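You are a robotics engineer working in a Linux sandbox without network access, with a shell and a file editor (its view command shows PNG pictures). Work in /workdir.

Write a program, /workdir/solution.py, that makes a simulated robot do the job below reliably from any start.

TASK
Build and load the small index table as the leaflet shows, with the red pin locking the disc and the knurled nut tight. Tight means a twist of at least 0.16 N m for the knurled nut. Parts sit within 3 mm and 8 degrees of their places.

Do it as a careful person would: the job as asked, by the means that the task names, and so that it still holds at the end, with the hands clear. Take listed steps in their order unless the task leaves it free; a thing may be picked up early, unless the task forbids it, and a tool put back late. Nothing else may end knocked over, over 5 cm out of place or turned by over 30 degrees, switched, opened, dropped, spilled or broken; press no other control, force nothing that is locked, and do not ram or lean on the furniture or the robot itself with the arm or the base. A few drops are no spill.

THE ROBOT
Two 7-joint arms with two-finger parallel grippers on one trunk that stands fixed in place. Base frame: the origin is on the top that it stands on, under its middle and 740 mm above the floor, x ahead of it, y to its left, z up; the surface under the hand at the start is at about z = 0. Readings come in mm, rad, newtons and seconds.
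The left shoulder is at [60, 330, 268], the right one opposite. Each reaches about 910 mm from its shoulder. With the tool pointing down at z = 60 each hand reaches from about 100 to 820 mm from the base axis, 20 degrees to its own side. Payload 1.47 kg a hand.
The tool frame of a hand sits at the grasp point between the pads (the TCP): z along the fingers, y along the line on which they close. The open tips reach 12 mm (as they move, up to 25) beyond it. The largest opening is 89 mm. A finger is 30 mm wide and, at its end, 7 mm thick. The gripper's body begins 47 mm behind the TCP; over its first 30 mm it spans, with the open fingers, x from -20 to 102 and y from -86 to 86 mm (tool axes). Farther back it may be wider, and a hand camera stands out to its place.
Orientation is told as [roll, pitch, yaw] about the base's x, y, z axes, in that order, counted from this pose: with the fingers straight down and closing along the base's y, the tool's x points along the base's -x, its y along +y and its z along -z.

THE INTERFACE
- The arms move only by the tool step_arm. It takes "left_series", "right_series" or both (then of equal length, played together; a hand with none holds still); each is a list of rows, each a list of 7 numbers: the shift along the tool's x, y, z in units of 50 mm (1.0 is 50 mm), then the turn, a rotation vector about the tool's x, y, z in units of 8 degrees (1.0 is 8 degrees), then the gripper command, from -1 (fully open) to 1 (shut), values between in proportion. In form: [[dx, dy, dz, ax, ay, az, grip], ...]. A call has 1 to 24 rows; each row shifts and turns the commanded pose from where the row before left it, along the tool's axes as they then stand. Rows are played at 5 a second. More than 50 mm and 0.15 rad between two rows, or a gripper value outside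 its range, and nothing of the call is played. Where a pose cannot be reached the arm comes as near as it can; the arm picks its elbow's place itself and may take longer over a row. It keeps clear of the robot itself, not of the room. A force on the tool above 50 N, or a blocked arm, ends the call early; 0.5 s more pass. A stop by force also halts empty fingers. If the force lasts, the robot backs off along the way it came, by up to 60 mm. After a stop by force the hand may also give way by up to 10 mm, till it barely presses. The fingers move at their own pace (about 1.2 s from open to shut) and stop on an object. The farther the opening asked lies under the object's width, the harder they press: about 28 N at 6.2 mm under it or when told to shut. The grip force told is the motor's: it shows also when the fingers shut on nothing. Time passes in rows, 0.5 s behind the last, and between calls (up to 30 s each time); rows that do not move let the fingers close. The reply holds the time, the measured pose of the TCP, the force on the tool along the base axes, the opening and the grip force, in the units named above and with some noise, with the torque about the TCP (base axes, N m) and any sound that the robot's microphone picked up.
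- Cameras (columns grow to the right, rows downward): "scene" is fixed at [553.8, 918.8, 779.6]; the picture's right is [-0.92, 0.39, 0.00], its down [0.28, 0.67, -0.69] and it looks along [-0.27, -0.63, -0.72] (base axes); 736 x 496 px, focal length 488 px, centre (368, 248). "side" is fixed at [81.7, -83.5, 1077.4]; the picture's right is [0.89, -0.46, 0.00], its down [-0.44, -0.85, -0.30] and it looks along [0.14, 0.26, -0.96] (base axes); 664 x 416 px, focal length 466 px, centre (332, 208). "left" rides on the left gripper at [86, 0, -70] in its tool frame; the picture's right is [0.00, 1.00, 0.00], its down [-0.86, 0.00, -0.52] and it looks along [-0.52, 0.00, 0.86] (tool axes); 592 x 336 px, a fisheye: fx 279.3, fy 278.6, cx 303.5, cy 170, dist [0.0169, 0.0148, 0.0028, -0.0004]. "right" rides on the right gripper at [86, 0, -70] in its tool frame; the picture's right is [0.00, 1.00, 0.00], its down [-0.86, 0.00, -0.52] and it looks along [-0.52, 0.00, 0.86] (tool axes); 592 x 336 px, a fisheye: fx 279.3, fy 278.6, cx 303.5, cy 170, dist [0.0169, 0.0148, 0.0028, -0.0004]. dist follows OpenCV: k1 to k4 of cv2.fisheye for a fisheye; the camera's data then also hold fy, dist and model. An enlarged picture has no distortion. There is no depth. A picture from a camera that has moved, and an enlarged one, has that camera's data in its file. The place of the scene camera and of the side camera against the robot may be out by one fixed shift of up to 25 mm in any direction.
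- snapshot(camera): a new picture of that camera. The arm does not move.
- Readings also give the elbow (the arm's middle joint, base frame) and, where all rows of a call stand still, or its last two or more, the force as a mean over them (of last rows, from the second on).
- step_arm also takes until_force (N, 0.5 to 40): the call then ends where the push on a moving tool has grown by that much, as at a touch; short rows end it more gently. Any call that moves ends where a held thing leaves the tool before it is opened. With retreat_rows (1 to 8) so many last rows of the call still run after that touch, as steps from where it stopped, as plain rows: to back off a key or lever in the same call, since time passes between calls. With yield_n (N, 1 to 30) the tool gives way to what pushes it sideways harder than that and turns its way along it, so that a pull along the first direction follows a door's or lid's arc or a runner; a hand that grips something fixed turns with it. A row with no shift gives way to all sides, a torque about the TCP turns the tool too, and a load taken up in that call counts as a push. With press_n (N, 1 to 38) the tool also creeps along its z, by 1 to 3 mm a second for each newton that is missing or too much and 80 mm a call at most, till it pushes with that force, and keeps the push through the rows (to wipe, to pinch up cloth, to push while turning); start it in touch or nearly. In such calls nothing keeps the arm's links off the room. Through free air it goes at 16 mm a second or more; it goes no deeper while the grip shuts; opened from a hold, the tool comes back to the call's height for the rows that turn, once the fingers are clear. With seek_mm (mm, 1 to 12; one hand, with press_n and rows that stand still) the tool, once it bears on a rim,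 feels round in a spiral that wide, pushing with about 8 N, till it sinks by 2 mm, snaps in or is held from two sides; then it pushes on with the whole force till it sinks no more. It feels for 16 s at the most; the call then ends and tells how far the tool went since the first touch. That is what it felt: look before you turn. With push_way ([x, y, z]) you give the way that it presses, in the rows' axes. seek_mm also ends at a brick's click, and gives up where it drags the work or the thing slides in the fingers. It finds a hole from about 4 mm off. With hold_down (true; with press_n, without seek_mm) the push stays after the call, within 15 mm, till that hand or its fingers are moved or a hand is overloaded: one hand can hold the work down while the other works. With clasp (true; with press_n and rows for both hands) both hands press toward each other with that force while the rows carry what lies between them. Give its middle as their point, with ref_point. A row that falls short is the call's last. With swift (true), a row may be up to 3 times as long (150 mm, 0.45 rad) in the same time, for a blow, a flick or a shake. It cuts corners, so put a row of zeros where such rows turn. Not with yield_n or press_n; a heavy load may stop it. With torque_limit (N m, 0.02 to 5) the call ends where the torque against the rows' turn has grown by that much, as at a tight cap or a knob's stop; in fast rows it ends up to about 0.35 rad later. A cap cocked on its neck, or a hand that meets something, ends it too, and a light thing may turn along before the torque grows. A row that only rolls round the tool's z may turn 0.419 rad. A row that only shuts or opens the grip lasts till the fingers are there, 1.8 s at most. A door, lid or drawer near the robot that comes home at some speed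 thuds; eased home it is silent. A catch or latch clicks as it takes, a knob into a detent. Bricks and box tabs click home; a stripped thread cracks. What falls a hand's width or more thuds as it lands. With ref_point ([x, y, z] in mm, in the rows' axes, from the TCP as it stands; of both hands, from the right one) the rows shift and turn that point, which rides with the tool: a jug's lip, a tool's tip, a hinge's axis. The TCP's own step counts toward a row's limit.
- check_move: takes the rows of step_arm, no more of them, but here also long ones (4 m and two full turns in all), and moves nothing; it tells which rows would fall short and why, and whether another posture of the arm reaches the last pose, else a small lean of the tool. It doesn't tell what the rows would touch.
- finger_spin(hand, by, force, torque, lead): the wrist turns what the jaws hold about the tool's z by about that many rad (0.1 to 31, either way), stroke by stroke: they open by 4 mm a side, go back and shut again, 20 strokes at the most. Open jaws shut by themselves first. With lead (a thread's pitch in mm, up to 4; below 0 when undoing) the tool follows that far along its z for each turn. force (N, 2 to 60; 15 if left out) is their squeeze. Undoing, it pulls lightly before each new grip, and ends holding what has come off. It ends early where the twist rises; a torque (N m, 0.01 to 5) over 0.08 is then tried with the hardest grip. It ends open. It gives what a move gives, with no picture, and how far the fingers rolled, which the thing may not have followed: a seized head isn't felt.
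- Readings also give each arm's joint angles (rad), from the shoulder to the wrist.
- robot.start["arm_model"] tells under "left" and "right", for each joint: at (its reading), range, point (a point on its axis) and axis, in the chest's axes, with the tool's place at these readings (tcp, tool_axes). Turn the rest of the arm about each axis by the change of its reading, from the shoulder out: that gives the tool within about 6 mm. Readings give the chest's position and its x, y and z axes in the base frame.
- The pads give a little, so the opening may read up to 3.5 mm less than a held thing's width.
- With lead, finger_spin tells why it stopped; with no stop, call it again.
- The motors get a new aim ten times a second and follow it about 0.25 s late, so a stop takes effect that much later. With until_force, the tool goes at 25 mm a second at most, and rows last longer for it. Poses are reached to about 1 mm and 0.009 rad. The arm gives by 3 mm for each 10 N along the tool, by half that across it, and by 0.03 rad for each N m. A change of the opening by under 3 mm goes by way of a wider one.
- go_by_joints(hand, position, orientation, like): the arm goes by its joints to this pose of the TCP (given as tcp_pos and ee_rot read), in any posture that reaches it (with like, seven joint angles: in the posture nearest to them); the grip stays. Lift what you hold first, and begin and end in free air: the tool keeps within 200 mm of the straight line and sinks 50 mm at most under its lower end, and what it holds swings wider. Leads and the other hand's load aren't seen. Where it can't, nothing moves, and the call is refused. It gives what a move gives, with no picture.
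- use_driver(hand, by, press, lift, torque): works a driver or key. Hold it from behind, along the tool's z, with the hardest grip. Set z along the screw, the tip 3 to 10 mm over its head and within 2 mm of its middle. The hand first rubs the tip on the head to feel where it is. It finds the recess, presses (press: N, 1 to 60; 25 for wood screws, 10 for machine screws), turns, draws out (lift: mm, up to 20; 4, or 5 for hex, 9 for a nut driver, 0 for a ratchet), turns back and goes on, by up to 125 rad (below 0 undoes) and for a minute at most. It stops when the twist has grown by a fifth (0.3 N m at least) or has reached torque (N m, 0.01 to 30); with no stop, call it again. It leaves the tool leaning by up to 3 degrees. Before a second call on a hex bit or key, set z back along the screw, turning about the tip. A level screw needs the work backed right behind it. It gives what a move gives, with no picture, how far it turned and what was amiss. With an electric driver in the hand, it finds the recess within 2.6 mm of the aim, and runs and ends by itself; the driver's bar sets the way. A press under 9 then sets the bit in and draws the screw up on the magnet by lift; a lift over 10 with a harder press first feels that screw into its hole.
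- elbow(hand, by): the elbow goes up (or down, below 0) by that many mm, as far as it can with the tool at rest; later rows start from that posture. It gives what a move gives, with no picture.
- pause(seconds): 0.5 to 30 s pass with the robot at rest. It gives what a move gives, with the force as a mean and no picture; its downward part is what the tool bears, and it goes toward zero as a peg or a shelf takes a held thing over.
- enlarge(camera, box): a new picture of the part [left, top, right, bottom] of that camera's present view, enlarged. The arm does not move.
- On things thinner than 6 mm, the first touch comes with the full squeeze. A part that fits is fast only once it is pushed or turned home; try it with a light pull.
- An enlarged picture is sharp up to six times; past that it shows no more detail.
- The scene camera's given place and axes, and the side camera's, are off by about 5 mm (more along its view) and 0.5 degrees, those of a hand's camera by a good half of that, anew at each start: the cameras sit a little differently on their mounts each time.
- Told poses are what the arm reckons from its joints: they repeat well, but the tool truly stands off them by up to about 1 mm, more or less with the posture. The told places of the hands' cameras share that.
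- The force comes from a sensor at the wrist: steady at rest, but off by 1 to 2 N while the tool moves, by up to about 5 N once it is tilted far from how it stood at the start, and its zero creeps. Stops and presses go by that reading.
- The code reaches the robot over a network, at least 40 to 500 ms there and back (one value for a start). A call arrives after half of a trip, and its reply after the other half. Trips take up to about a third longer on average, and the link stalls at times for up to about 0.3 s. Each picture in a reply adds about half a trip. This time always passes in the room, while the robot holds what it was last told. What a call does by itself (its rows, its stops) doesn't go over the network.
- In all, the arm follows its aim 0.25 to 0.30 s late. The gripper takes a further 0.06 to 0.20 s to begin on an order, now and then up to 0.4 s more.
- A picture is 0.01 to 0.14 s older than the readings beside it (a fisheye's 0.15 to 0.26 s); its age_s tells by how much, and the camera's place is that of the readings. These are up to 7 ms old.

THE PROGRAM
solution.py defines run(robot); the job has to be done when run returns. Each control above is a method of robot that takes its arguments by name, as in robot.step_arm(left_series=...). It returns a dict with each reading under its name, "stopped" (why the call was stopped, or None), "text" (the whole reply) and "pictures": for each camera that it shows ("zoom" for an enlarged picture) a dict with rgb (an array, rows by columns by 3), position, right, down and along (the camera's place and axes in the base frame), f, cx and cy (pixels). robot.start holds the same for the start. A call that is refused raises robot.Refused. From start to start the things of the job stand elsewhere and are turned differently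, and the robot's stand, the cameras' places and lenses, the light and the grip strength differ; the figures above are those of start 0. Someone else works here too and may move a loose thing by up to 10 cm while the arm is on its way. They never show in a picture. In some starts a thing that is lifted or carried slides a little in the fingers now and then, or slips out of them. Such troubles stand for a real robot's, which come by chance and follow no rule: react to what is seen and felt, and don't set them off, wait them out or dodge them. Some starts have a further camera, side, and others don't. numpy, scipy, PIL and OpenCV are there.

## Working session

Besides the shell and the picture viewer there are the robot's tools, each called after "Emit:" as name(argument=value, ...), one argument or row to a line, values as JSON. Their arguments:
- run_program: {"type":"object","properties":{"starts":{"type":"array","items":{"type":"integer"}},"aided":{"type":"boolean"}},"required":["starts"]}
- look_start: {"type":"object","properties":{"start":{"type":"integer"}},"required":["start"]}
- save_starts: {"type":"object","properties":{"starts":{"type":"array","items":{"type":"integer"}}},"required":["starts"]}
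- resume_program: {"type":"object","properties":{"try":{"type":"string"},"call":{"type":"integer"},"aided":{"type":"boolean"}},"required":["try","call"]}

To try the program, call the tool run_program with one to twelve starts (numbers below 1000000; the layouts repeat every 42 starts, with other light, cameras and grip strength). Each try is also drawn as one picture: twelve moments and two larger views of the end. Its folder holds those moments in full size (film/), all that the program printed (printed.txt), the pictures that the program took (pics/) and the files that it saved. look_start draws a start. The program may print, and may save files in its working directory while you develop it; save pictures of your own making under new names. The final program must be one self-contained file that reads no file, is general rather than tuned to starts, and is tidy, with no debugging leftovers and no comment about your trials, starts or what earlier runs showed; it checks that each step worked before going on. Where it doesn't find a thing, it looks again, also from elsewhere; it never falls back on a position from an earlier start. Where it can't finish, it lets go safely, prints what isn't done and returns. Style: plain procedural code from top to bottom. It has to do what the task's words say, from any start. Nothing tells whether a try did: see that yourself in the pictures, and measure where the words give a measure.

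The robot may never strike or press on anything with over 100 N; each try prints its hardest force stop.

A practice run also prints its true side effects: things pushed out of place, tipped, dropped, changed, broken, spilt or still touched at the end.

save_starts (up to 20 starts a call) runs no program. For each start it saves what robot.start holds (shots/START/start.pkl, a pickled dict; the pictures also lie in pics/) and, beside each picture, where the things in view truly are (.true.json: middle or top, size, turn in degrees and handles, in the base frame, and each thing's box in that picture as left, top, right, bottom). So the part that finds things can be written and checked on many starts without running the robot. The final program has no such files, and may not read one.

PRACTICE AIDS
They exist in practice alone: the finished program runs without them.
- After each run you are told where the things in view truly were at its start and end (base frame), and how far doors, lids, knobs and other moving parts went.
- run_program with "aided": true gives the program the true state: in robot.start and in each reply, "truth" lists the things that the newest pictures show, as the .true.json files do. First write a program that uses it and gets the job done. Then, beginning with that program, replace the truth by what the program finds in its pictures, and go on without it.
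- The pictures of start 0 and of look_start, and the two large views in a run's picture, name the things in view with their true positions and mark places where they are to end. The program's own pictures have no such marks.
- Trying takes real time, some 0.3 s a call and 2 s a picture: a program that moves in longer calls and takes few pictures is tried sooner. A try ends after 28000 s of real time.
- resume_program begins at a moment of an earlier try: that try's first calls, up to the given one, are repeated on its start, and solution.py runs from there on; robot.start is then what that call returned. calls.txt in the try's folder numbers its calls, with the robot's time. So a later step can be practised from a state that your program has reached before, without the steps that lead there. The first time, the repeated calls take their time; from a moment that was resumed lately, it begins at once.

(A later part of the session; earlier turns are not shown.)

```bash
cd /workdir; cat src/p1_geo.py src/p2_parts.py
```

```text
"""Builds and loads the small index table.

The hand cameras find the parts and their seats by fitting simple solid models to
the edges in the pictures. Each part is then gripped, measured in the fingers,
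lowered onto its seat under a force guard and checked there.
Lengths are in mm and angles in degrees; a pose is a 4 x 4 matrix.
"""
import collections
import functools
import heapq
import itertools
from types import SimpleNamespace

import cv2
import numpy as np
from scipy import ndimage
from scipy.spatial.transform import Rotation

# ------------------------------------------------------------------ the robot

HANDS = ("left", "right")
SHOULDER = {"left": np.array([60.0, 330.0, 268.0]), "right": np.array([60.0, -330.0, 268.0])}
SIDE = {"left": 1, "right": -1}
DOWN = np.diag([-1.0, 1.0, -1.0])
PARK_JOINTS = [-1.309, -0.335, 0.0, 2.087, 0.0, 1.39, 0.0]
MOUNT = np.array([[0, -0.8558, -0.5173, 86.4], [1, 0, 0, 0], [0, -0.5173, 0.8558, -69.2], [0, 0, 0, 1]])
FULL_OPEN = 88.8


# ------------------------------------------------------------------ geometry

def pose(place=(0, 0, 0), axes=np.eye(3)):
    matrix = np.eye(4)
    matrix[:3, :3], matrix[:3, 3] = axes, place
    return matrix


def turn(x=0.0, y=0.0, z=0.0):
    return Rotation.from_rotvec([x, y, z], degrees=True).as_matrix()


def level(x, y, z=0.0, yaw=0.0):
    return pose((x, y, z), turn(z=yaw))


def shifted(matrix, x=0.0, y=0.0, z=0.0):
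    return pose((x, y, z)) @ matrix


def inverse(matrix):
    return np.linalg.inv(matrix)


def carry(matrix, points):
    return np.asarray(points, float) @ matrix[:3, :3].T + matrix[:3, 3]


def apart(a, b):
    return float(np.linalg.norm(a[:3, 3] - b[:3, 3]))


def angle_between(a, b):
    return float(np.degrees(Rotation.from_matrix(a[:3, :3].T @ b[:3, :3]).magnitude()))


def heading(vector):
    return float(np.degrees(np.arctan2(vector[1], vector[0])))


def tool_axes(yaw, tilt=0.0):
    """The fingers point down, leaning about their closing line; tilt lifts the camera."""
    return turn(z=yaw) @ turn(y=tilt) @ DOWN


def polar(hand, tool):
    """A tool pose as its arm sees it: radius, bearing, height, wrist turn, roll, tilt."""
    arm = tool[:3, 3] - SHOULDER[hand]
    yaw, roll, tilt = Rotation.from_matrix(tool[:3, :3] @ DOWN).as_euler("ZXY", degrees=True)
    bearing = heading(arm)
    return np.array([np.hypot(arm[0], arm[1]), bearing, tool[2, 3], (yaw - bearing) % 360, roll, tilt])


def from_polar(hand, values):
    radius, bearing, height, wrist, roll, tilt = values
    place = SHOULDER[hand] + turn(z=bearing) @ [radius, 0, 0]
    axes = Rotation.from_euler("ZXY", [wrist + bearing, roll, tilt], degrees=True).as_matrix()
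    return pose((place[0], place[1], height), axes @ DOWN)


def finger_reach(opening):
    """How far the finger tips stand beyond the TCP at this opening."""
    return np.sqrt(55.0 ** 2 - (35.47 - (FULL_OPEN - opening) / 2) ** 2) - 30.04


def grip_command(opening):
    return float(np.interp(opening, [0, 8, 22, 44.8, 66.8, FULL_OPEN], [1, 0.8, 0.5, 0, -0.5, -1]))


# ------------------------------------------------------------------ the parts

def prism(is_round, length, width, bottom, top, x, y, edges, solid):
    """An upright prism, with points along those of its edges that show: top, bottom, vertical."""
    a, b, points, ways = length / 2, width / 2, [np.zeros((0, 3))], [np.zeros((0, 3))]

    def add(px, py, pz, way):
        points.append(np.column_stack(np.broadcast_arrays(x + px, y + py, pz)))
        ways.append(np.broadcast_to(way, points[-1].shape))

    for z in [z for z, mark in ((top, "t"), (bottom, "b")) if mark in edges]:
        if is_round:
            t = np.linspace(0, 2 * np.pi, int(np.clip(a * 3 + 8, 12, 60)), endpoint=False)
            add(a * np.cos(t), a * np.sin(t), z, np.column_stack([-np.sin(t), np.cos(t), 0 * t]))
            continue
        along, across = (np.linspace(-0.76, 0.76, int(np.clip(h, 6, 20))) * h for h in (a, b))
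        for side in (-1, 1):
            add(along, side * b, z, [1.0, 0, 0])
            add(side * a, across, z, [0, 1.0, 0])
    heights = bottom + (top - bottom) * np.linspace(0.2, 0.8, int(np.clip((top - bottom) / 2.2, 3, 16)))
    if "v" in edges and not is_round:
        for i, j in itertools.product((-1, 1), repeat=2):
            add(i * a, j * b, heights, [0, 0, 1.0])
    return SimpleNamespace(round=is_round, half=np.array([a, b]), bottom=bottom, top=top, solid=solid,
                           middle=np.array([x, y], float), points=np.vstack(points), ways=np.vstack(ways),
                           flanks=heights if is_round and "v" in edges else None)


def box(length, width, bottom, top, x=0.0, y=0.0, edges="tbv", solid=True):
    return prism(False, length, width, bottom, top, x, y, edges, solid)


def rod(diameter, bottom, top, x=0.0, y=0.0, edges="tbv", solid=True):
    return prism(True, diameter, diameter, bottom, top, x, y, edges, solid)


def hole(diameter, top, x=0.0, y=0.0):
    return rod(diameter, top, top, x, y, "t", False)


def bore(diameter, top, x=0.0, y=0.0):
    return rod(diameter, 0, top, x, y, "tb", False)


def pocket(length, width, top, x=0.0, y=0.0):
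    return box(length, width, top, top, x, y, "t", False)


SPINDLE, SOCKET, POST = (-20.0, 0.0), (29.5, -49.5), (92.0, 0.0)
LOCK_HOLES = [(a * 49.5, b * 49.5) for a in (-1, 1) for b in (-1, 1)]
DOWELS = [p for a in (-1, 1) for b in (-1, 1) for p in ((a * 56, b * 19), (a * 19, b * 56))]

# Each part stands on its own origin, the way up that it is fitted.
SHAPES = {
    "base": [box(218, 148, 0, 15, edges="t"), box(35.4, 35.4, 15, 22.8, *SOCKET, edges="tb"),
             pocket(27.5, 27.5, 22.8, *SOCKET), rod(11.9, 15, 72.8, *SPINDLE),
             rod(7.8, 73, 89, *SPINDLE, edges="v"), hole(5.9, 91, *SPINDLE),
             box(19.3, 19.3, 15, 105, *POST), box(12, 12, 105, 130.2, *POST, edges="tv")],
    "block": [box(26, 26, 0, 20), bore(15.8, 20)],
    "bearing": [rod(41.4, 0, 14, edges="tb"), bore(12.7, 14)],
    "bush": [rod(21, 14.5, 22), bore(8.65, 22), rod(14, 0, 14.5, edges="bv")],
    "spacer": [rod(28, 0, 16), bore(12.7, 16)],
    "disc": [rod(170, 0, 8, edges="t"), rod(43, 8, 22, edges="tb"), hole(12.6, 22)]
            + [hole(9.3, 8, *p) for p in LOCK_HOLES] + [rod(5, 8, 16.5, *p, edges="bv") for p in DOWELS],
    "pin": [rod(8, 2, 24, edges="v"), rod(4.5, 0, 2, edges="b"), rod(16, 24, 31, edges="bv"),
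            rod(18, 31, 34, edges=""), rod(22, 34, 48.2, edges="tv"), rod(18, 48.2, 50.2, edges="t")],
    "cover": [rod(48, 0, 9), bore(12.7, 9)],
    "nut": [rod(34, 6.5, 21.5), bore(8.5, 21.5), rod(17.5, 0, 6.5, edges="bv")],
    "nest": [box(50, 36, 0, 13, edges="tb"), pocket(26, 20, 13), bore(5.9, 13, 19), bore(5.9, 13, -19)],
    "piece": [box(25.3, 19.3, 0, 8), box(11.7, 15.7, 8, 22)],
    "arm": [box(80, 24, 0, 13, edges="tb"), box(24, 24, 13, 25, 28, edges="t"),
            box(12.8, 12.8, 0, 25, 28, edges="tb", solid=False), bore(13.6, 13, -28.5)],
    "sensor": [rod(12, 0, 17, edges="bv"), rod(18, 17, 22, edges=""), rod(12, 22, 36.3, edges="v"),
               rod(14, 36.3, 47), rod(11.7, 47, 48.5, edges="")],
    "holder": [box(80, 40, 0, 19, edges="tb"), hole(13.6, 19, -17.5), hole(9.5, 19, 17.5)],
    "socket": [box(35.4, 35.4, 15, 22.8, edges="tb"), pocket(27.5, 27.5, 22.8)],
    "wheel": [rod(170, 0, 8, edges="t"), rod(43, 8, 22, edges="tb"), hole(12.6, 22)],
}
COUNT = dict(base=1, disc=1, block=1, bearing=1, bush=1, spacer=1, pin=1, cover=1, nut=1, nest=4, piece=4,
             arm=1, sensor=1, holder=1)

UPRIGHT = np.eye(4)


def on_side(height):
    return pose((0, 0, height), turn(y=90))


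# How parts lie on the bench: model, pose, the turn after which it looks the same, colours and where they show.
RESTS = [
    ("socket", UPRIGHT, 90, [("white", (0, 15.7, 23))]),
    ("wheel", UPRIGHT, 0, [("grey", (14, 0, 22))]),
    ("block", UPRIGHT, 90, [("dark", (10.5, 0, 20))]),
    ("bearing", UPRIGHT, 0, [("grey", (14, 0, 14)), ("grey", (-14, 0, 14))]),
    ("bush", UPRIGHT, 0, [("yellow", (7.3, 0, 22)), ("yellow", (-7.3, 0, 22)), ("yellow", (0, 7.3, 22))]),
    ("spacer", UPRIGHT, 0, [("blue", (10, 0, 16)), ("blue", (-10, 0, 16))]),
    ("pin", on_side(11), 360, [("red", (0, 0, 41)), ("red", (0, 0, 28)), ("grey", (0, 0, 6)), ("grey", (0, 0, 16))]),
    ("cover", UPRIGHT, 0, [("dark", (15, 0, 9)), ("dark", (-15, 0, 9))]),
    ("nut", UPRIGHT, 0, [("yellow", (10, 0, 21.5)), ("yellow", (-10, 0, 21.5))]),
    ("nest", UPRIGHT, 180, [("white", (0, 14, 13)), ("white", (0, -14, 13))]),
    ("piece", UPRIGHT, 180, [("grey", (0, 0, 22))]),
    ("arm", UPRIGHT, 360, [("blue", (-5, 0, 13)), ("blue", (37, 0, 25))]),
    ("sensor", UPRIGHT, 0, [("yellow", (0, 0, 48.5))]),
    ("holder", UPRIGHT, 360, [("dark", (0, 0, 19)), ("dark", (32, 0, 19)), ("dark", (-32, 0, 19))]),
]


LAID = {kind: rest for kind, rest, _, _ in RESTS} | dict(base=UPRIGHT, disc=UPRIGHT)
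COLOUR = dict(block="dark", bearing="grey", bush="yellow", spacer="blue", disc="grey", pin="red",
              cover="dark", nut="yellow", nest="grey", piece="grey", arm="blue", sensor="yellow")
SYMMETRY = dict(block=90, disc=90, nest=180, piece=180, arm=360)
TWO_SIDED = ("block", "bearing", "spacer", "cover")
SHANK = dict(bush=14.5, pin=24, sensor=18.5)
DELICATE = (*SHANK, "nut")


def hull_points(shapes, spacing=5.0):
    """Points spread over the surfaces of the solids."""
    points = []
    for s in [s for s in shapes if s.solid]:
        spans = (*zip(-s.half, s.half), (s.bottom, s.top))
        grid = np.stack(np.meshgrid(*(np.linspace(a, b, int(np.ceil((b - a) / spacing)) + 1) for a, b in spans)), -1)
        skin = np.ones(grid.shape[:3], bool)
        skin[1:-1, 1:-1, 1:-1] = False
        grid = grid[skin]
        if s.round:
            grid[:, :2] *= (abs(grid[:, :2]).max(1) / np.maximum(np.hypot(grid[:, 0], grid[:, 1]), 1e-9))[:, None]
        points.append(grid + [*s.middle, 0])
    return np.vstack(points)


HULL = {kind: hull_points(shapes) for kind, shapes in SHAPES.items()}
MIDDLE = {kind: (points.min(0) + points.max(0)) / 2 for kind, points in HULL.items()}
RADIUS = {kind: float(np.linalg.norm(HULL[kind] - MIDDLE[kind], axis=1).max()) for kind in HULL}


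def middle(kind, place):
    return carry(place, MIDDLE[kind])


def lying(kind, axes):
    """The pose of a part that is turned to these axes and rests on the origin."""
    points = (HULL[kind] - MIDDLE[kind]) @ axes.T
    return pose((0, 0, -points[:, 2].min()), axes) @ pose(-MIDDLE[kind])


def lean(place):
    """How far a part's axis is from upright."""
    return float(np.degrees(np.arccos(np.clip(place[2, 2], -1, 1))))


def attitudes(kind):
    """Ways in which a part may stand, stick in a hole, lean or lie after a fall."""
    leans = (20, 45, 75, 90, 102, 116, 140, 163, 180)[:1 if kind == "disc" else 4 if kind in TWO_SIDED else None]
    sides = range(0, SYMMETRY.get(kind, 90), 90)
    standing = [level(0, 0, -sunk) for sunk in {0, SHANK.get(kind, 0)}]
    return standing + [lying(kind, turn(y=angle) @ turn(z=side)) for angle in leans for side in sides]


def grip(width, bottom, top, lows, way=None, breadth=0.0, x=0.0, slides=(0, -8, 8), gap=3.5, cost=0.0):
    """Two faces that the pads can hold, or a round flank if no way is given: their distance, their extent, how
    low the finger tips may go, how far aside the pads may sit, and how far they open to let go."""
    frames = [level(x, 0, (bottom + top) / 2, yaw - 90) for yaw in (range(0, 180, 15) if way is None else [way])]
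    face = [(u, 0, v) for u in np.linspace(-0.5, 0.5, 9) * breadth for v in np.linspace(-0.5, 0.5, 21) * (top - bottom)]
    return SimpleNamespace(width=width, frames=frames, face=np.array(face), lows=lows, slides=slides, gap=gap, cost=cost)


def by_ends(length, breadth, x=0.0):
    """A grip on the top and the bottom of a part that lies on its side."""
    spec = grip(length, -breadth / 2, breadth / 2, (), 90, breadth, cost=2)
    spec.frames = [pose((x, 0, length / 2), turn(x=90))]
    return spec


GRIPS = {
    "block": [grip(26, 0, 20, (10,), way, 26) for way in (0, 90)] + [by_ends(20, 24)],
    "bearing": [grip(42, 0, 14, (7.8, 2)), by_ends(14, 36)],
    "bush": [grip(21, 14.5, 22, (15.8, 8)), grip(14, 0, 14.5, ()), by_ends(22, 10)],
    "spacer": [grip(28, 0, 16, (4,)), by_ends(16, 24)],
    "disc": [grip(43, 8, 22, (10,))],
    "pin": [grip(22, 34, 48.2, (33,)), grip(8, 2, 24, (), cost=2), by_ends(50.2, 5)],
    "cover": [grip(48, 0, 9, (1.6,)), by_ends(9, 42)],
    "nut": [grip(34, 6.5, 21.5, (9,)), by_ends(21.5, 15)],
    "nest": [grip(50, 0, 13, (2.5,), 0, 36, slides=(0, -10, 10, -19, 19, -22, 22), gap=2.5), grip(36, 0, 13, (2.5,), 90, 50),
             by_ends(13, 34)],
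    "piece": [grip(12, 8, 22, (10,), 0, 16), grip(16, 8, 22, (10,), 90, 12),
              grip(25.4, 0, 8, (), 0, 19), grip(19.4, 0, 8, (), 90, 25), by_ends(22, 12)],
    "arm": [grip(24, 0, 25, (4,), 90, 24, 28), grip(24, 13, 25, (15,), 0, 24, 28, cost=1),
            grip(24, 0, 13, (2,), 90, 30, -12, cost=2), by_ends(13, 22, -10)],
    "sensor": [grip(14, 36.3, 47, (33,)), grip(12, 24, 36.3, (), cost=3)],
}


def step(name, kind, host, seat, depth):
    """One step of the leaflet: the seat is told in the base's frame, depth is how far the part sinks into it."""
    return SimpleNamespace(name=name, kind=kind, host=host, seat=seat, depth=depth)


NEST_SEATS = [level(*SPINDLE, 53, 90 * k) @ level(56, 0, 0, 90) for k in range(4)]
STEPS = [
    step("lock block", "block", "base", level(*SOCKET, 15), 8),
    step("thrust bearing", "bearing", "base", level(*SPINDLE, 15), 76),
    step("lock bush", "bush", "lock block", level(*SOCKET, 20.5), 14.5),
    step("spindle spacer", "spacer", "base", level(*SPINDLE, 29), 62),
    step("index disc", "disc", "base", level(*SPINDLE, 45), 46),
    step("red pin", "pin", "index disc", level(*SOCKET, 29), 24),
    step("hub cover", "cover", "base", level(*SPINDLE, 67), 24),
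    step("knurled nut", "nut", "base", level(*SPINDLE, 76), 15),
    *(step(f"nest block {k + 1}", "nest", "index disc", seat, 9) for k, seat in enumerate(NEST_SEATS)),
    *(step(f"test piece {k + 1}", "piece", f"nest block {k + 1}", shifted(seat, z=7), 6)
      for k, seat in enumerate(NEST_SEATS)),
    step("sensor arm", "arm", "base", level(64, 0, 105), 26),
    step("sensor", "sensor", "sensor arm", level(35.5, 0, 99.5), 18.5),
]
```

```bash
cd /workdir; cat src/p3_see.py src/p3b_find.py src/p3c_room.py
```

```text
# ------------------------------------------------------------------ seeing

def outline(shapes, eye):
    """Points on the edges of a model that may show from the eye, and the edges' directions."""
    points, ways = [s.points for s in shapes], [s.ways for s in shapes]
    for s in [s for s in shapes if s.flanks is not None]:
        toward, radius = eye[:2] - s.middle, s.half[0]
        for side in (-1, 1):
            t = np.arctan2(toward[1], toward[0]) + side * np.arccos(radius / max(radius, np.hypot(*toward)))
            points.append(s.flanks[:, None] * [0, 0, 1] + [*(s.middle + radius * np.array([np.cos(t), np.sin(t)])), 0])
            ways.append(0 * points[-1] + [0, 0, 1])
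    return np.vstack(points), np.vstack(ways)


def blocked(shapes, points, eye, inset=0.4):
    """Which sight lines from the points to the eye pass through the solids."""
    ray = eye - points
    ray = np.where(abs(ray) < 1e-9, 1e-9, ray)
    hit = np.zeros(len(points), bool)
    for s in [s for s in shapes if s.solid]:
        a, b = (s.bottom + inset - points[:, 2]) / ray[:, 2], (s.top - inset - points[:, 2]) / ray[:, 2]
        enter, leave = np.maximum(np.minimum(a, b), 0), np.minimum(np.maximum(a, b), 1)
        offset, half = points[:, :2] - s.middle, s.half - inset
        if s.round:
            square, mixed = (ray[:, :2] ** 2).sum(1), (offset * ray[:, :2]).sum(1)
            root = np.sqrt(np.maximum(mixed ** 2 - square * ((offset ** 2).sum(1) - half[0] ** 2), 0))
            a, b = (-mixed - root) / square, (-mixed + root) / square
        else:
            u, v = (-half - offset) / ray[:, :2], (half - offset) / ray[:, :2]
            a, b = np.minimum(u, v).max(1), np.maximum(u, v).min(1)
        hit |= np.minimum(leave, b) > np.maximum(enter, a)
    return hit


def project(view, points):
    local = carry(inverse(view.camera), points)
    return local[:, :2] / np.maximum(local[:, 2:], 1) * view.focal + view.centre


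def unproject(view, pixels, height=0.0):
    rays = np.column_stack([(pixels - view.centre) / view.focal, np.ones(len(pixels))]) @ view.camera[:3, :3].T
    return view.camera[:3, 3] + rays * ((height - view.camera[2, 3]) / np.minimum(rays[:, 2:], -1e-3))


def sample(image, pixels):
    """The image's values at the pixels, which come in an array of any shape."""
    flat = np.clip(np.round(pixels).astype(int), 0, [image.shape[1] - 1, image.shape[0] - 1])
    return image[flat[..., 1], flat[..., 0]]


def in_frame(view, pixels, border=4):
    return (pixels > border).all(-1) & (pixels < np.array(view.image.shape[1::-1]) - 1 - border).all(-1)


def shown_edges(view, kind, place, screens=()):
    """The model's edge points that the view shows: in the room, in pixels, and their normals."""
    eye = view.camera[:3, 3]
    local_eye = carry(inverse(place), eye)
    points, ways = outline(SHAPES[kind], local_eye)
    free = ~blocked(SHAPES[kind], points, local_eye)
    points, ways = carry(place, points[free]), ways[free] @ place[:3, :3].T
    free = np.ones(len(points), bool)
    for shapes, frame in screens:
        free &= ~blocked(shapes, carry(inverse(frame), points), carry(inverse(frame), eye), -0.3)
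    points, ways = points[free], ways[free]
    pixels = project(view, points)
    along = project(view, points + 0.1 * ways) - pixels
    along /= np.maximum(np.linalg.norm(along, axis=1, keepdims=True), 1e-9)
    return points, pixels, np.column_stack([-along[:, 1], along[:, 0]])


def match_edges(view, kind, place, screens, span):
    """For each edge point in view: its place, how far off the picture has it, the way to there, its contrast."""
    points, pixels, normals = shown_edges(view, kind, place, screens)
    keep = in_frame(view, pixels)
    points, pixels, normals = points[keep], pixels[keep], normals[keep]
    if len(points) < 12:
        return np.zeros((0, 3)), np.zeros(0), np.zeros((0, 3)), np.zeros(0)
    scale = carry(inverse(view.camera), points)[:, 2] / view.focal
    span = max(2.0, span / np.median(scale))
    steps = np.arange(-int(span) - 3, int(span) + 4)
    profile = 0
    for aside in (-1.5, 0, 1.5):
        line = pixels[:, None] + normals[:, None] * steps[:, None] + aside * (normals[:, ::-1] * [-1, 1])[:, None]
        line = line.astype(np.float32)
        profile = profile + cv2.remap(view.image, line[..., 0], line[..., 1], cv2.INTER_LINEAR,
                                      borderMode=cv2.BORDER_REPLICATE) / 3
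    slope = np.linalg.norm(profile[:, 2:] - profile[:, :-2], axis=2) / 2
    before, here, after, steps = slope[:, :-2], slope[:, 1:-1], slope[:, 2:], steps[2:-2]
    merit = np.sqrt(here) * ((here >= before) & (here > after)) * np.exp(-(steps / span) ** 2)
    best = np.arange(len(points)), merit.argmax(1)
    peak = 0.5 * (before[best] - after[best]) / np.minimum(before[best] - 2 * here[best] + after[best], -1e-6)
    offsets = (steps[best[1]] + np.clip(peak, -1, 1)) * scale
    ways = np.column_stack([normals, -(normals * (pixels - view.centre)).sum(1) / view.focal])
    return points, offsets, ways @ view.camera[:3, :3].T, here[best] * (merit[best] > 0)


def twist_rows(points, ways, frame):
    """How a small shift and turn in the frame move the points along the ways."""
    points, ways = carry(inverse(frame), points), ways @ frame[:3, :3]
    return np.hstack([ways, np.radians(np.cross(points, ways))])


def robust_step(rows, offsets, spread, drift, span):
    """The least-squares step, heeding outliers little, with the unknowns held within their spreads."""
    pull, step = 0.3 / np.asarray(spread, float) ** 2, np.zeros(rows.shape[1])
    for _ in range(6):
        weight = 1 / (1 + ((rows @ step - offsets) / (0.35 * span)) ** 2)
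        step = np.linalg.solve(rows.T @ (rows * weight[:, None]) + np.diag(pull),
                               rows.T @ (weight * offsets) - pull * drift)
    return step


def twisted(frame, step):
    return frame @ pose(step[:3], turn(*step[3:])) @ inverse(frame)


def fit(view, kind, place, spread, screens=(), spans=(2.5, 1.8, 1.2, 0.8, 0.6, 0.5), frame=None, also=()):
    """Moves the model onto the picture's edges; gives its pose and the share of its edges found.

    spread tells how far it may shift along and turn about the frame's axes (the room's, if none).
    Further pictures of the same thing come in also, each with its screens."""
    frame, looks = pose(place[:3, 3]) if frame is None else frame, [(view, screens), *also]
    drift = np.zeros(6)
    for span in spans:
        matches = [match_edges(v, kind, place, s, span) for v, s in looks]
        points, offsets, ways, contrast = map(np.concatenate, zip(*matches))
        good = contrast > 1.5
        if good.sum() < 10:
            return place, 0.0
        step = robust_step(twist_rows(points[good], ways[good], frame), offsets[good], spread, drift, span)
        place, drift = twisted(frame, step) @ place, drift + step
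    return place, float(np.mean([support(v, kind, place, s) for v, s in looks]))


def support(view, kind, place, screens=()):
    points, offsets, _, contrast = match_edges(view, kind, place, screens, 0.6)
    if not len(points):
        return 0.0
    tolerance = max(0.7, 1.1 * apart(view.camera, place) / view.focal)
    return float(np.mean((abs(offsets) < tolerance) * np.clip((contrast - 0.7) / 2.0, 0, 1)))


def colour_masks(view):
    """Sorts the pixels by their colour as measured against the green of the bench."""
    logs = np.log(view.image + 4)
    tint = np.dstack([logs[..., 0] - logs[..., 1], logs[..., 2] - logs[..., 1], logs[..., 1]])
    few = tint[::4, ::4].reshape(-1, 3)
    green = few[(few[:, 0] < -0.16) & (few[:, 1] < -0.05) & (few[:, 1] > -0.42) & (few[:, 2] > 3.7)]
    bench = np.median(green, axis=0) if len(green) > 200 else np.array([-0.3, -0.24, 4.8])
    red, blue, light = np.moveaxis(tint - bench, 2, 0)
    plain = (red > 0.12) & (red < 0.42) & (blue > -0.04) & (blue < 0.32)
    return dict(bench=(red < 0.12) & (red > -0.3) & (abs(blue) < 0.13) & (light > -0.75) & (light < 0.6),
                white=plain & (light > -0.1), grey=plain & (light > -0.65),
                dark=(red > 0.05) & (red < 0.42) & (abs(blue - 0.1) < 0.25) & (light < -0.15),
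                yellow=(red > 0.3) & (red < 0.85) & (blue < -0.35), blue=(blue > 0.35) & (red < 0.15), red=red > 0.85)


def edge_maps(view):
    """Where the picture has edges, one map for each of eight directions."""
    dx, dy = (cv2.Sobel(view.image, cv2.CV_32F, *order, scale=0.125) for order in ((1, 0), (0, 1)))
    xx, yy, xy = (dx * dx).sum(2), (dy * dy).sum(2), (dx * dy).sum(2)
    angle, slope = 0.5 * np.arctan2(2 * xy, xx - yy), np.sqrt(xx + yy)
    rows, columns = np.indices(slope.shape, np.float32)
    for side in (-1, 1):
        beside = cv2.remap(np.sqrt(xx + yy), columns + side * np.cos(angle), rows + side * np.sin(angle),
                           cv2.INTER_LINEAR)
        slope = slope * (slope >= beside)
    strength = np.clip((slope - 1) / 4, 0, 1)
    maps = [strength * np.clip(np.cos(2 * (angle - k * np.pi / 8)) * 2.5 - 1.2, 0, 1) for k in range(8)]
    return np.array([cv2.GaussianBlur(cv2.dilate(m.astype(np.float32), np.ones((3, 3))), (0, 0), 0.7) for m in maps])


def likely_places(view, maps, seeds, kind, rests, period, spot, floors=None):
    """Slides the model's edges over the seed pixels; gives the poses that match, the best first."""
    found = []
    floors = np.zeros(seeds.shape, int) if floors is None else floors
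    patches = ndimage.label(seeds, np.ones((3, 3)))[0][::2, ::2]
    rows, columns = np.nonzero(patches)
    groups = (patches[rows, columns] * 100 + rows // 50 * 10 + columns // 50) * 1000 + floors[2 * rows, 2 * columns]
    size = maps.shape[1:]
    for group, rest in itertools.product(np.unique(groups), rests):
        pixels = 2 * np.column_stack([columns, rows])[groups == group]
        if len(pixels) < 4:
            continue
        floor, mark = group % 1000, carry(rest, spot)
        anchor = unproject(view, pixels.mean(0)[None], floor + mark[2])[0]
        for yaw in np.arange(0, max(period, 1), 6 if RADIUS[kind] > 40 else 10):
            place = level(anchor[0], anchor[1], floor, yaw) @ shifted(rest, -mark[0], -mark[1])
            _, edge, normals = shown_edges(view, kind, place)
            way = np.round(np.arctan2(normals[:, 1], normals[:, 0]) * 8 / np.pi).astype(int) % 8
            at = np.round(edge - pixels.mean(0)).astype(int) @ [1, size[1]] + way * size[0] * size[1]
            scores = maps.take((pixels @ [1, size[1]])[:, None] + at, mode="clip").mean(1)
            if scores.max() > 0.3:
                there = unproject(view, pixels[None, scores.argmax()], floor + mark[2])[0]
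                found.append((scores.max(), shifted(place, *(there - anchor))))
    return [place for _, place in sorted(found, key=lambda entry: -entry[0])]


def by_spot(kind, places, spots, each):
    """Sorts poses into a few lists, one for each spot, keeping their order."""
    heaps = []
    for place in places:
        heap = next((h for h in heaps if np.linalg.norm((middle(kind, h[0]) - middle(kind, place))[:2]) < 9), None)
        if heap is None and len(heaps) < spots:
            heaps.append([place])
        elif heap is not None and len(heap) < each:
            heap.append(place)
    return heaps


def rim_pixels(view, kind, place, gap):
    """Pixels just outside the model's silhouette."""
    corners = cv2.convexHull(project(view, carry(place, HULL[kind])).astype(np.float32))[:, 0]
    lengths = np.r_[0, np.cumsum(np.linalg.norm(np.roll(corners, -1, 0) - corners, axis=1))]
    along = np.linspace(0, lengths[-1], 40, endpoint=False)
    rim = np.column_stack([np.interp(along, lengths[:-1], corners[:, k], period=lengths[-1]) for k in (0, 1)])
    outward = rim - corners.mean(0)
    return rim + outward / np.linalg.norm(outward, axis=1, keepdims=True) * gap


def on_bench(view, kind, place, spans, screens=()):
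    """Fits a thing that can only slide and turn on the bench."""
    return fit(view, kind, place, [8, 8, 0.01, 0.01, 0.01, 8], screens, spans, pose(middle(kind, place)))


def detect(view, kinds):
    """The things of these kinds that lie in the view, as (score, kind, pose)."""
    masks, maps = colour_masks(view), edge_maps(view)
    pixel = view.camera[2, 3] / view.focal
    inland = ndimage.distance_transform_edt(~masks["bench"]) * pixel
    spans = np.array([3, 2.2, 1.6, 1.2, 1.0]) * pixel
    found = []
    for model, rest, period, marks in RESTS:
        kind = {"socket": "base", "wheel": "disc"}.get(model, model)
        if kind not in kinds:
            continue
        colour, spot = marks[0]
        seeds = masks[colour] & (inland < (55 if model == "socket" else RADIUS[model] + 5))
        for (place,) in by_spot(model, likely_places(view, maps, seeds, model, [rest], period, spot), 8, 1):
            place, score = on_bench(view, model, place, spans)
            if score < 0.5 or not sample(masks[colour], project(view, carry(place, [spot])))[0]:
                continue
            near = np.array(list(itertools.product((-1, 0, 1), repeat=2))) * 1.5 / pixel
            wrong = sum(not sample(masks[c], project(view, carry(place, [p])) + near).any() for c, p in marks)
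            if kind != model:
                offset, yaws = (SOCKET, range(0, 360, 90)) if kind == "base" else ((0, 0), range(0, 90, 6))
                turned = [place @ level(0, 0, 0, yaw) @ level(-offset[0], -offset[1]) for yaw in yaws]
                place, score = max((on_bench(view, kind, t, np.r_[6, 5, 4, spans]) for t in turned),
                                   key=lambda result: result[1])
            rim = rim_pixels(view, kind, place, 4 / pixel)
            inside = in_frame(view, rim)
            if inside.mean() > (0.3 if kind != model else 0.8):
                free = sample(masks["bench"] | masks["yellow"], rim[inside]).mean()
                score *= min(1, 0.45 + 0.65 * free) * (0.8 + 0.2 * inside.mean()) * 0.8 ** wrong
                found.append((score, kind, place))
    return [entry for entry in found if entry[0] > 0.5]


def best_guesses(found):
    """Keeps, of several readings of one thing, the best."""
    kept = []
    for score, kind, place in sorted(found, key=lambda entry: (entry[1] not in ("base", "disc"), -entry[0])):
        here = middle(kind, place)[:2]
        if all(np.linalg.norm(here - middle(k, p)[:2]) > 0.55 * (RADIUS[kind] + RADIUS[k]) for _, k, p in kept):
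            kept.append((score, kind, place))
    return sorted(kept, key=lambda entry: -entry[0])



def known_share(view, kind, place, others):
    """How many of the model's edges in this pose lie on edges of other things."""
    points, pixels, normals = shown_edges(view, kind, place)
    known, scale = np.zeros(len(points), bool), apart(view.camera, place) / view.focal
    for other in [t for t in others if apart(t.place, place) < RADIUS[t.kind] + 100]:
        _, theirs, across = shown_edges(view, other.kind, other.place)
        gap = (pixels[:, None] - theirs) * scale
        known |= ((abs((gap * across).sum(2)) < 2) & (np.linalg.norm(gap, axis=2) < 5) & (abs(normals @ across.T) > 0.9)).any(1)
    return known.mean()


def any_way_up(view, kind, guesses, screens, spans=(3.5, 2.5, 1.8, 1.2, 0.8, 0.6, 0.5), also=()):
    """Fits freely from each guess; gives the poses and scores, first those that explain most of the picture."""
    def merit(place, score):
        return (score - 0.65) * np.sqrt(sum(len(shown_edges(v, kind, place, s)[0]) for v, s in [(view, screens), *also]))

    fits = [fit(view, kind, g, [6, 6, 4, 8, 8, 8], screens, spans, pose(middle(kind, g)), also) for g in guesses]
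    return sorted(fits, key=lambda result: -merit(*result))


def doubt(view, kind, place, others, tinted):
    """What speaks against a sighting: that other things account for its edges, or that the part's colour is missing."""
    share = sample(tinted, project(view, carry(place, HULL[kind]))).mean()
    return max(0.0, known_share(view, kind, place, others) - 0.25) + max(0.0, (0.1 if kind == "sensor" else 0.3) - share)


def detect_fallen(view, kind, others, strangers):
    """Spots where a part may lie in any attitude, also on other things, each with the likely poses there."""
    pixel, fingers = view.camera[2, 3] / view.focal, [finger_screen(view.tool, FULL_OPEN)]
    floors = relief(view, [([s for s in SHAPES[t.kind] if s.half.min() >= 12], t.place) for t in others])
    pixels = np.indices(floors.shape)[::-1].reshape(2, -1).T
    foreign = sum(sample(strangers, unproject(view, pixels, z)[:, :2] - MAP_CORNER) > 0 for z in (0, 25, 50, 75))
    free = ((floors > 0) | (foreign == 0).reshape(floors.shape)) & ~silhouettes(view, fingers + [(POLES, np.eye(4))])
    tinted = ndimage.binary_opening(colour_masks(view)[COLOUR[kind]] & free, iterations=2)
    seeds = grown(tinted.astype(np.uint8), int((16 if kind == "sensor" else 7) / pixel))
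    places = likely_places(view, edge_maps(view), seeds, kind, attitudes(kind), 360, MIDDLE[kind], floors)
    spots = []
    for guesses in by_spot(kind, places, 16, 12):
        screens = fingers + [(SHAPES[t.kind], t.place) for t in others if apart(t.place, guesses[0]) < RADIUS[t.kind] + 50]
        fits = any_way_up(view, kind, guesses, screens, np.array([5, 3.5, 2.5, 1.8, 1.2, 1.0]) * pixel)
        place, score = fits[0]
        spots.append((score - doubt(view, kind, place, others, tinted), [place for place, _ in fits[:8]]))
    return [guesses for score, guesses in sorted(spots, key=lambda spot: -spot[0])[:4] if score > 0.55]

# ------------------------------------------------------------------ the room round the gripper

MAP_CORNER, MAP_SIZE = np.array([-140.0, -800.0]), (1900, 1000)
MARGINS = (1, 3, 6, 12)
TRUNK = [rod(108, 0, 60), rod(90, 0, 100), box(200, 58, 0, 126, -27), rod(128, 0, 14, 60, 330), rod(128, 0, 14, 60, -330)]
POLES = [rod(96, 0, 330, 60, 330), rod(96, 0, 330, 60, -330), rod(44, 0, 500, -5)]
STATURE = 65


def gripper_shapes(opening):
    """The gripper as groups of solids in the tool's frame: fingers, palm, camera, wrist."""
    tip, groups = finger_reach(opening), [[], [], [], []]
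    for side in (-1, 1):
        for group, thickness, near, far in ((0, 7, 0, 6), (0, 14.5, 6, 44), (1, 32, 44, 60)):
            groups[group].append(box(30, thickness, tip - far, tip - near, 0, side * (opening + thickness) / 2, ""))
    groups[1] += [box(36, max(opening + 84, 144), -100, min(tip - 60, -47), edges=""),
                  box(50, 90, -77, -46.5, 4.5, edges=""), box(20, 90, -77, -60, 35, edges=""), box(80, 100, -150, -77, edges="")]
    groups[2].append(box(43, 44, -110, -68, 91.5, edges=""))
    groups[3].append(rod(96, -290, -150, edges=""))
    return groups


@functools.lru_cache(maxsize=None)
def gripper_points(opening):
    return [hull_points(shapes, spacing) for shapes, spacing in zip(gripper_shapes(opening), (6, 11, 9, 20))]


def finger_screen(tool, opening):
    groups = gripper_shapes(opening)
    return groups[0] + groups[1][:2], tool


def raise_to(heights, cells, top):
    """Raises the map to this height within the outline of the cells."""
    corners = cv2.convexHull(np.round(cells).astype(np.int32))
    np.maximum(heights, cv2.fillConvexPoly(np.zeros_like(heights), corners, int(round(top))), out=heights)


def stamp(heights, shapes, place):
    for s in [s for s in shapes if s.solid]:
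        points = carry(place, hull_points([s], 3.0 if s.half[0] < 30 else 12.0))
        raise_to(heights, points[:, :2] - MAP_CORNER, points[:, 2].max())


def grown(image, radius):
    return cv2.dilate(image, cv2.getStructuringElement(cv2.MORPH_ELLIPSE, (2 * radius + 1,) * 2))


def relief(view, bodies):
    """For each pixel, the height of the top of the highest solid that covers it."""
    heights = np.zeros(view.image.shape[:2], np.int16)
    for shapes, place in bodies:
        for s in [s for s in shapes if s.solid]:
            points = carry(place, hull_points([s], max(6.0, s.half[0] / 4)))
            if carry(inverse(view.camera), points)[:, 2].min() > 15:
                raise_to(heights, project(view, points), points[:, 2].max())
    return heights


def silhouettes(view, bodies):
    return grown(relief(view, bodies), 6) > 0


def tape_cells(yellow):
    """The band of cells that the line of yellow tape runs in."""
    rows, columns = np.indices(yellow.shape)
    lines = [np.round(rows + slope * columns).astype(int) + 100 for slope in np.linspace(-0.12, 0.12, 25)]
    counts = [ndimage.uniform_filter1d(np.bincount(line[yellow], minlength=1) * 1.0, 7) for line in lines]
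    best = int(np.argmax([count.max() for count in counts]))
    return (abs(lines[best] - counts[best].argmax()) < 8) & (counts[best].max() > 100)


def map_strangers(views, things):
    """A height map of what stands on the bench besides the parts: other work, leaflets, the wall."""
    rows, columns = np.indices((MAP_SIZE[0] // 2, MAP_SIZE[1] // 2))
    cells = np.column_stack([2 * columns.ravel() + MAP_CORNER[0], 2 * rows.ravel() + MAP_CORNER[1], 0 * rows.ravel()])
    bench, yellow, excused, covered = (np.zeros(rows.shape, bool) for _ in range(4))
    for view in views:
        masks, pixels = colour_masks(view), project(view, cells).reshape(*rows.shape, 2)
        shown = in_frame(view, pixels) & ~sample(silhouettes(view, [finger_screen(view.tool, FULL_OPEN)]), pixels)
        known = silhouettes(view, [(SHAPES[t.kind], t.place) for t in things] + [(TRUNK + POLES, np.eye(4))])
        for total, mask in ((bench, masks["bench"]), (yellow, masks["yellow"]), (excused, known)):
            total |= shown & sample(mask, pixels)
        covered |= shown
    bench |= tape_cells(yellow) & ndimage.binary_dilation(yellow, iterations=2)
    strange = ndimage.binary_opening(covered & ~bench & ~excused, iterations=2)
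    heights = np.where(ndimage.binary_fill_holes(strange), STATURE, 0)
    bare = np.where(ndimage.binary_opening(bench, iterations=3), columns, 0)
    wall = np.percentile(bare.max(1)[bare.max(1) > 300], 75)
    foot = np.where(columns < wall - 30, bare, 0).max(1)
    foot = ndimage.minimum_filter1d(np.where((foot > 260) & (foot < wall - 45), foot, wall), 5)[:, None]
    heights = np.where(columns > foot, np.minimum(14 + 3.7 * (columns - foot), 300), heights)
    heights[columns > wall] = 600
    heights = grown(cv2.resize(heights.astype(np.int16), MAP_SIZE[::-1], interpolation=cv2.INTER_NEAREST), 2)
    stamp(heights, TRUNK, np.eye(4))
    return heights


def clear_strangers(job, point, radius):
    """Takes a part off the map of strangers, where it stands if the first survey did not know it."""
    patches = ndimage.label(job.strangers == STATURE)[0]
    own = patches == sample(patches, point[:2] - MAP_CORNER)
    if own.sum() < np.pi * (radius + 10) ** 2:
        job.strangers[own] = 0


def map_room(job, without=None):
    """Renews the height maps, one for each margin that the gripper may keep."""
    heights = job.strangers.copy()
    for thing in [t for t in job.things if t is not without]:
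        stamp(heights, SHAPES[thing.kind], thing.place)
    job.heights = np.dstack([grown(heights, margin) for margin in MARGINS])


def heights_under(job, points):
    return sample(job.heights, points[:, :2] - MAP_CORNER)


def wrist_place(hand, tool):
    """Where the arm's wrist joint stands for this pose of the tool."""
    flange = tool[:3, 3] - 247 * tool[:3, 2]
    outward = np.cross(tool[:3, 2], turn(z=heading(flange - SHOULDER[hand]))[:, 1])
    return flange - 76 * outward / max(np.linalg.norm(outward), 1e-6)


BALL = 55 * np.array([v for v in itertools.product((-1, 0, 1), repeat=3) if any(v)]) / 1.4


def crowding(job, hand, tool, opening):
    """A cost for how near the gripper comes to other things; infinite where it would touch."""
    groups = [carry(tool, points) for points in gripper_points(opening)] + [wrist_place(hand, tool) + BALL]
    cost = 0.0
    for points, room, prices in zip(groups, (0, 0.5, 1, 1, 1), [(4, 1.5, 0.4)] + [(6, 3, 1)] * 4):
        hit = (points[:, 2:] - room * np.array(MARGINS) + 0.6 < heights_under(job, points)).any(0)
        cost += np.inf if hit[0] else max([0] + [price for price, near in zip(prices, hit[1:]) if near])
    points = np.vstack(groups[:4])
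    gap = min(np.linalg.norm(points[:, :2] - s.middle, axis=1).min() - s.half[0] for s in POLES)
    return cost + (np.inf if gap < 0 else max(0.0, 30 - gap) / 10)


def headroom(job, hand, tool, opening, load=None):
    """How much higher the tool has to be for the gripper and its load to pass over everything."""
    points = np.vstack(gripper_points(opening) + ([] if load is None else [load]))
    points = np.vstack([carry(tool, points), wrist_place(hand, tool) + BALL])
    return max(0.0, float((heights_under(job, points)[:, -1] + 22 - points[:, 2]).max()))
```

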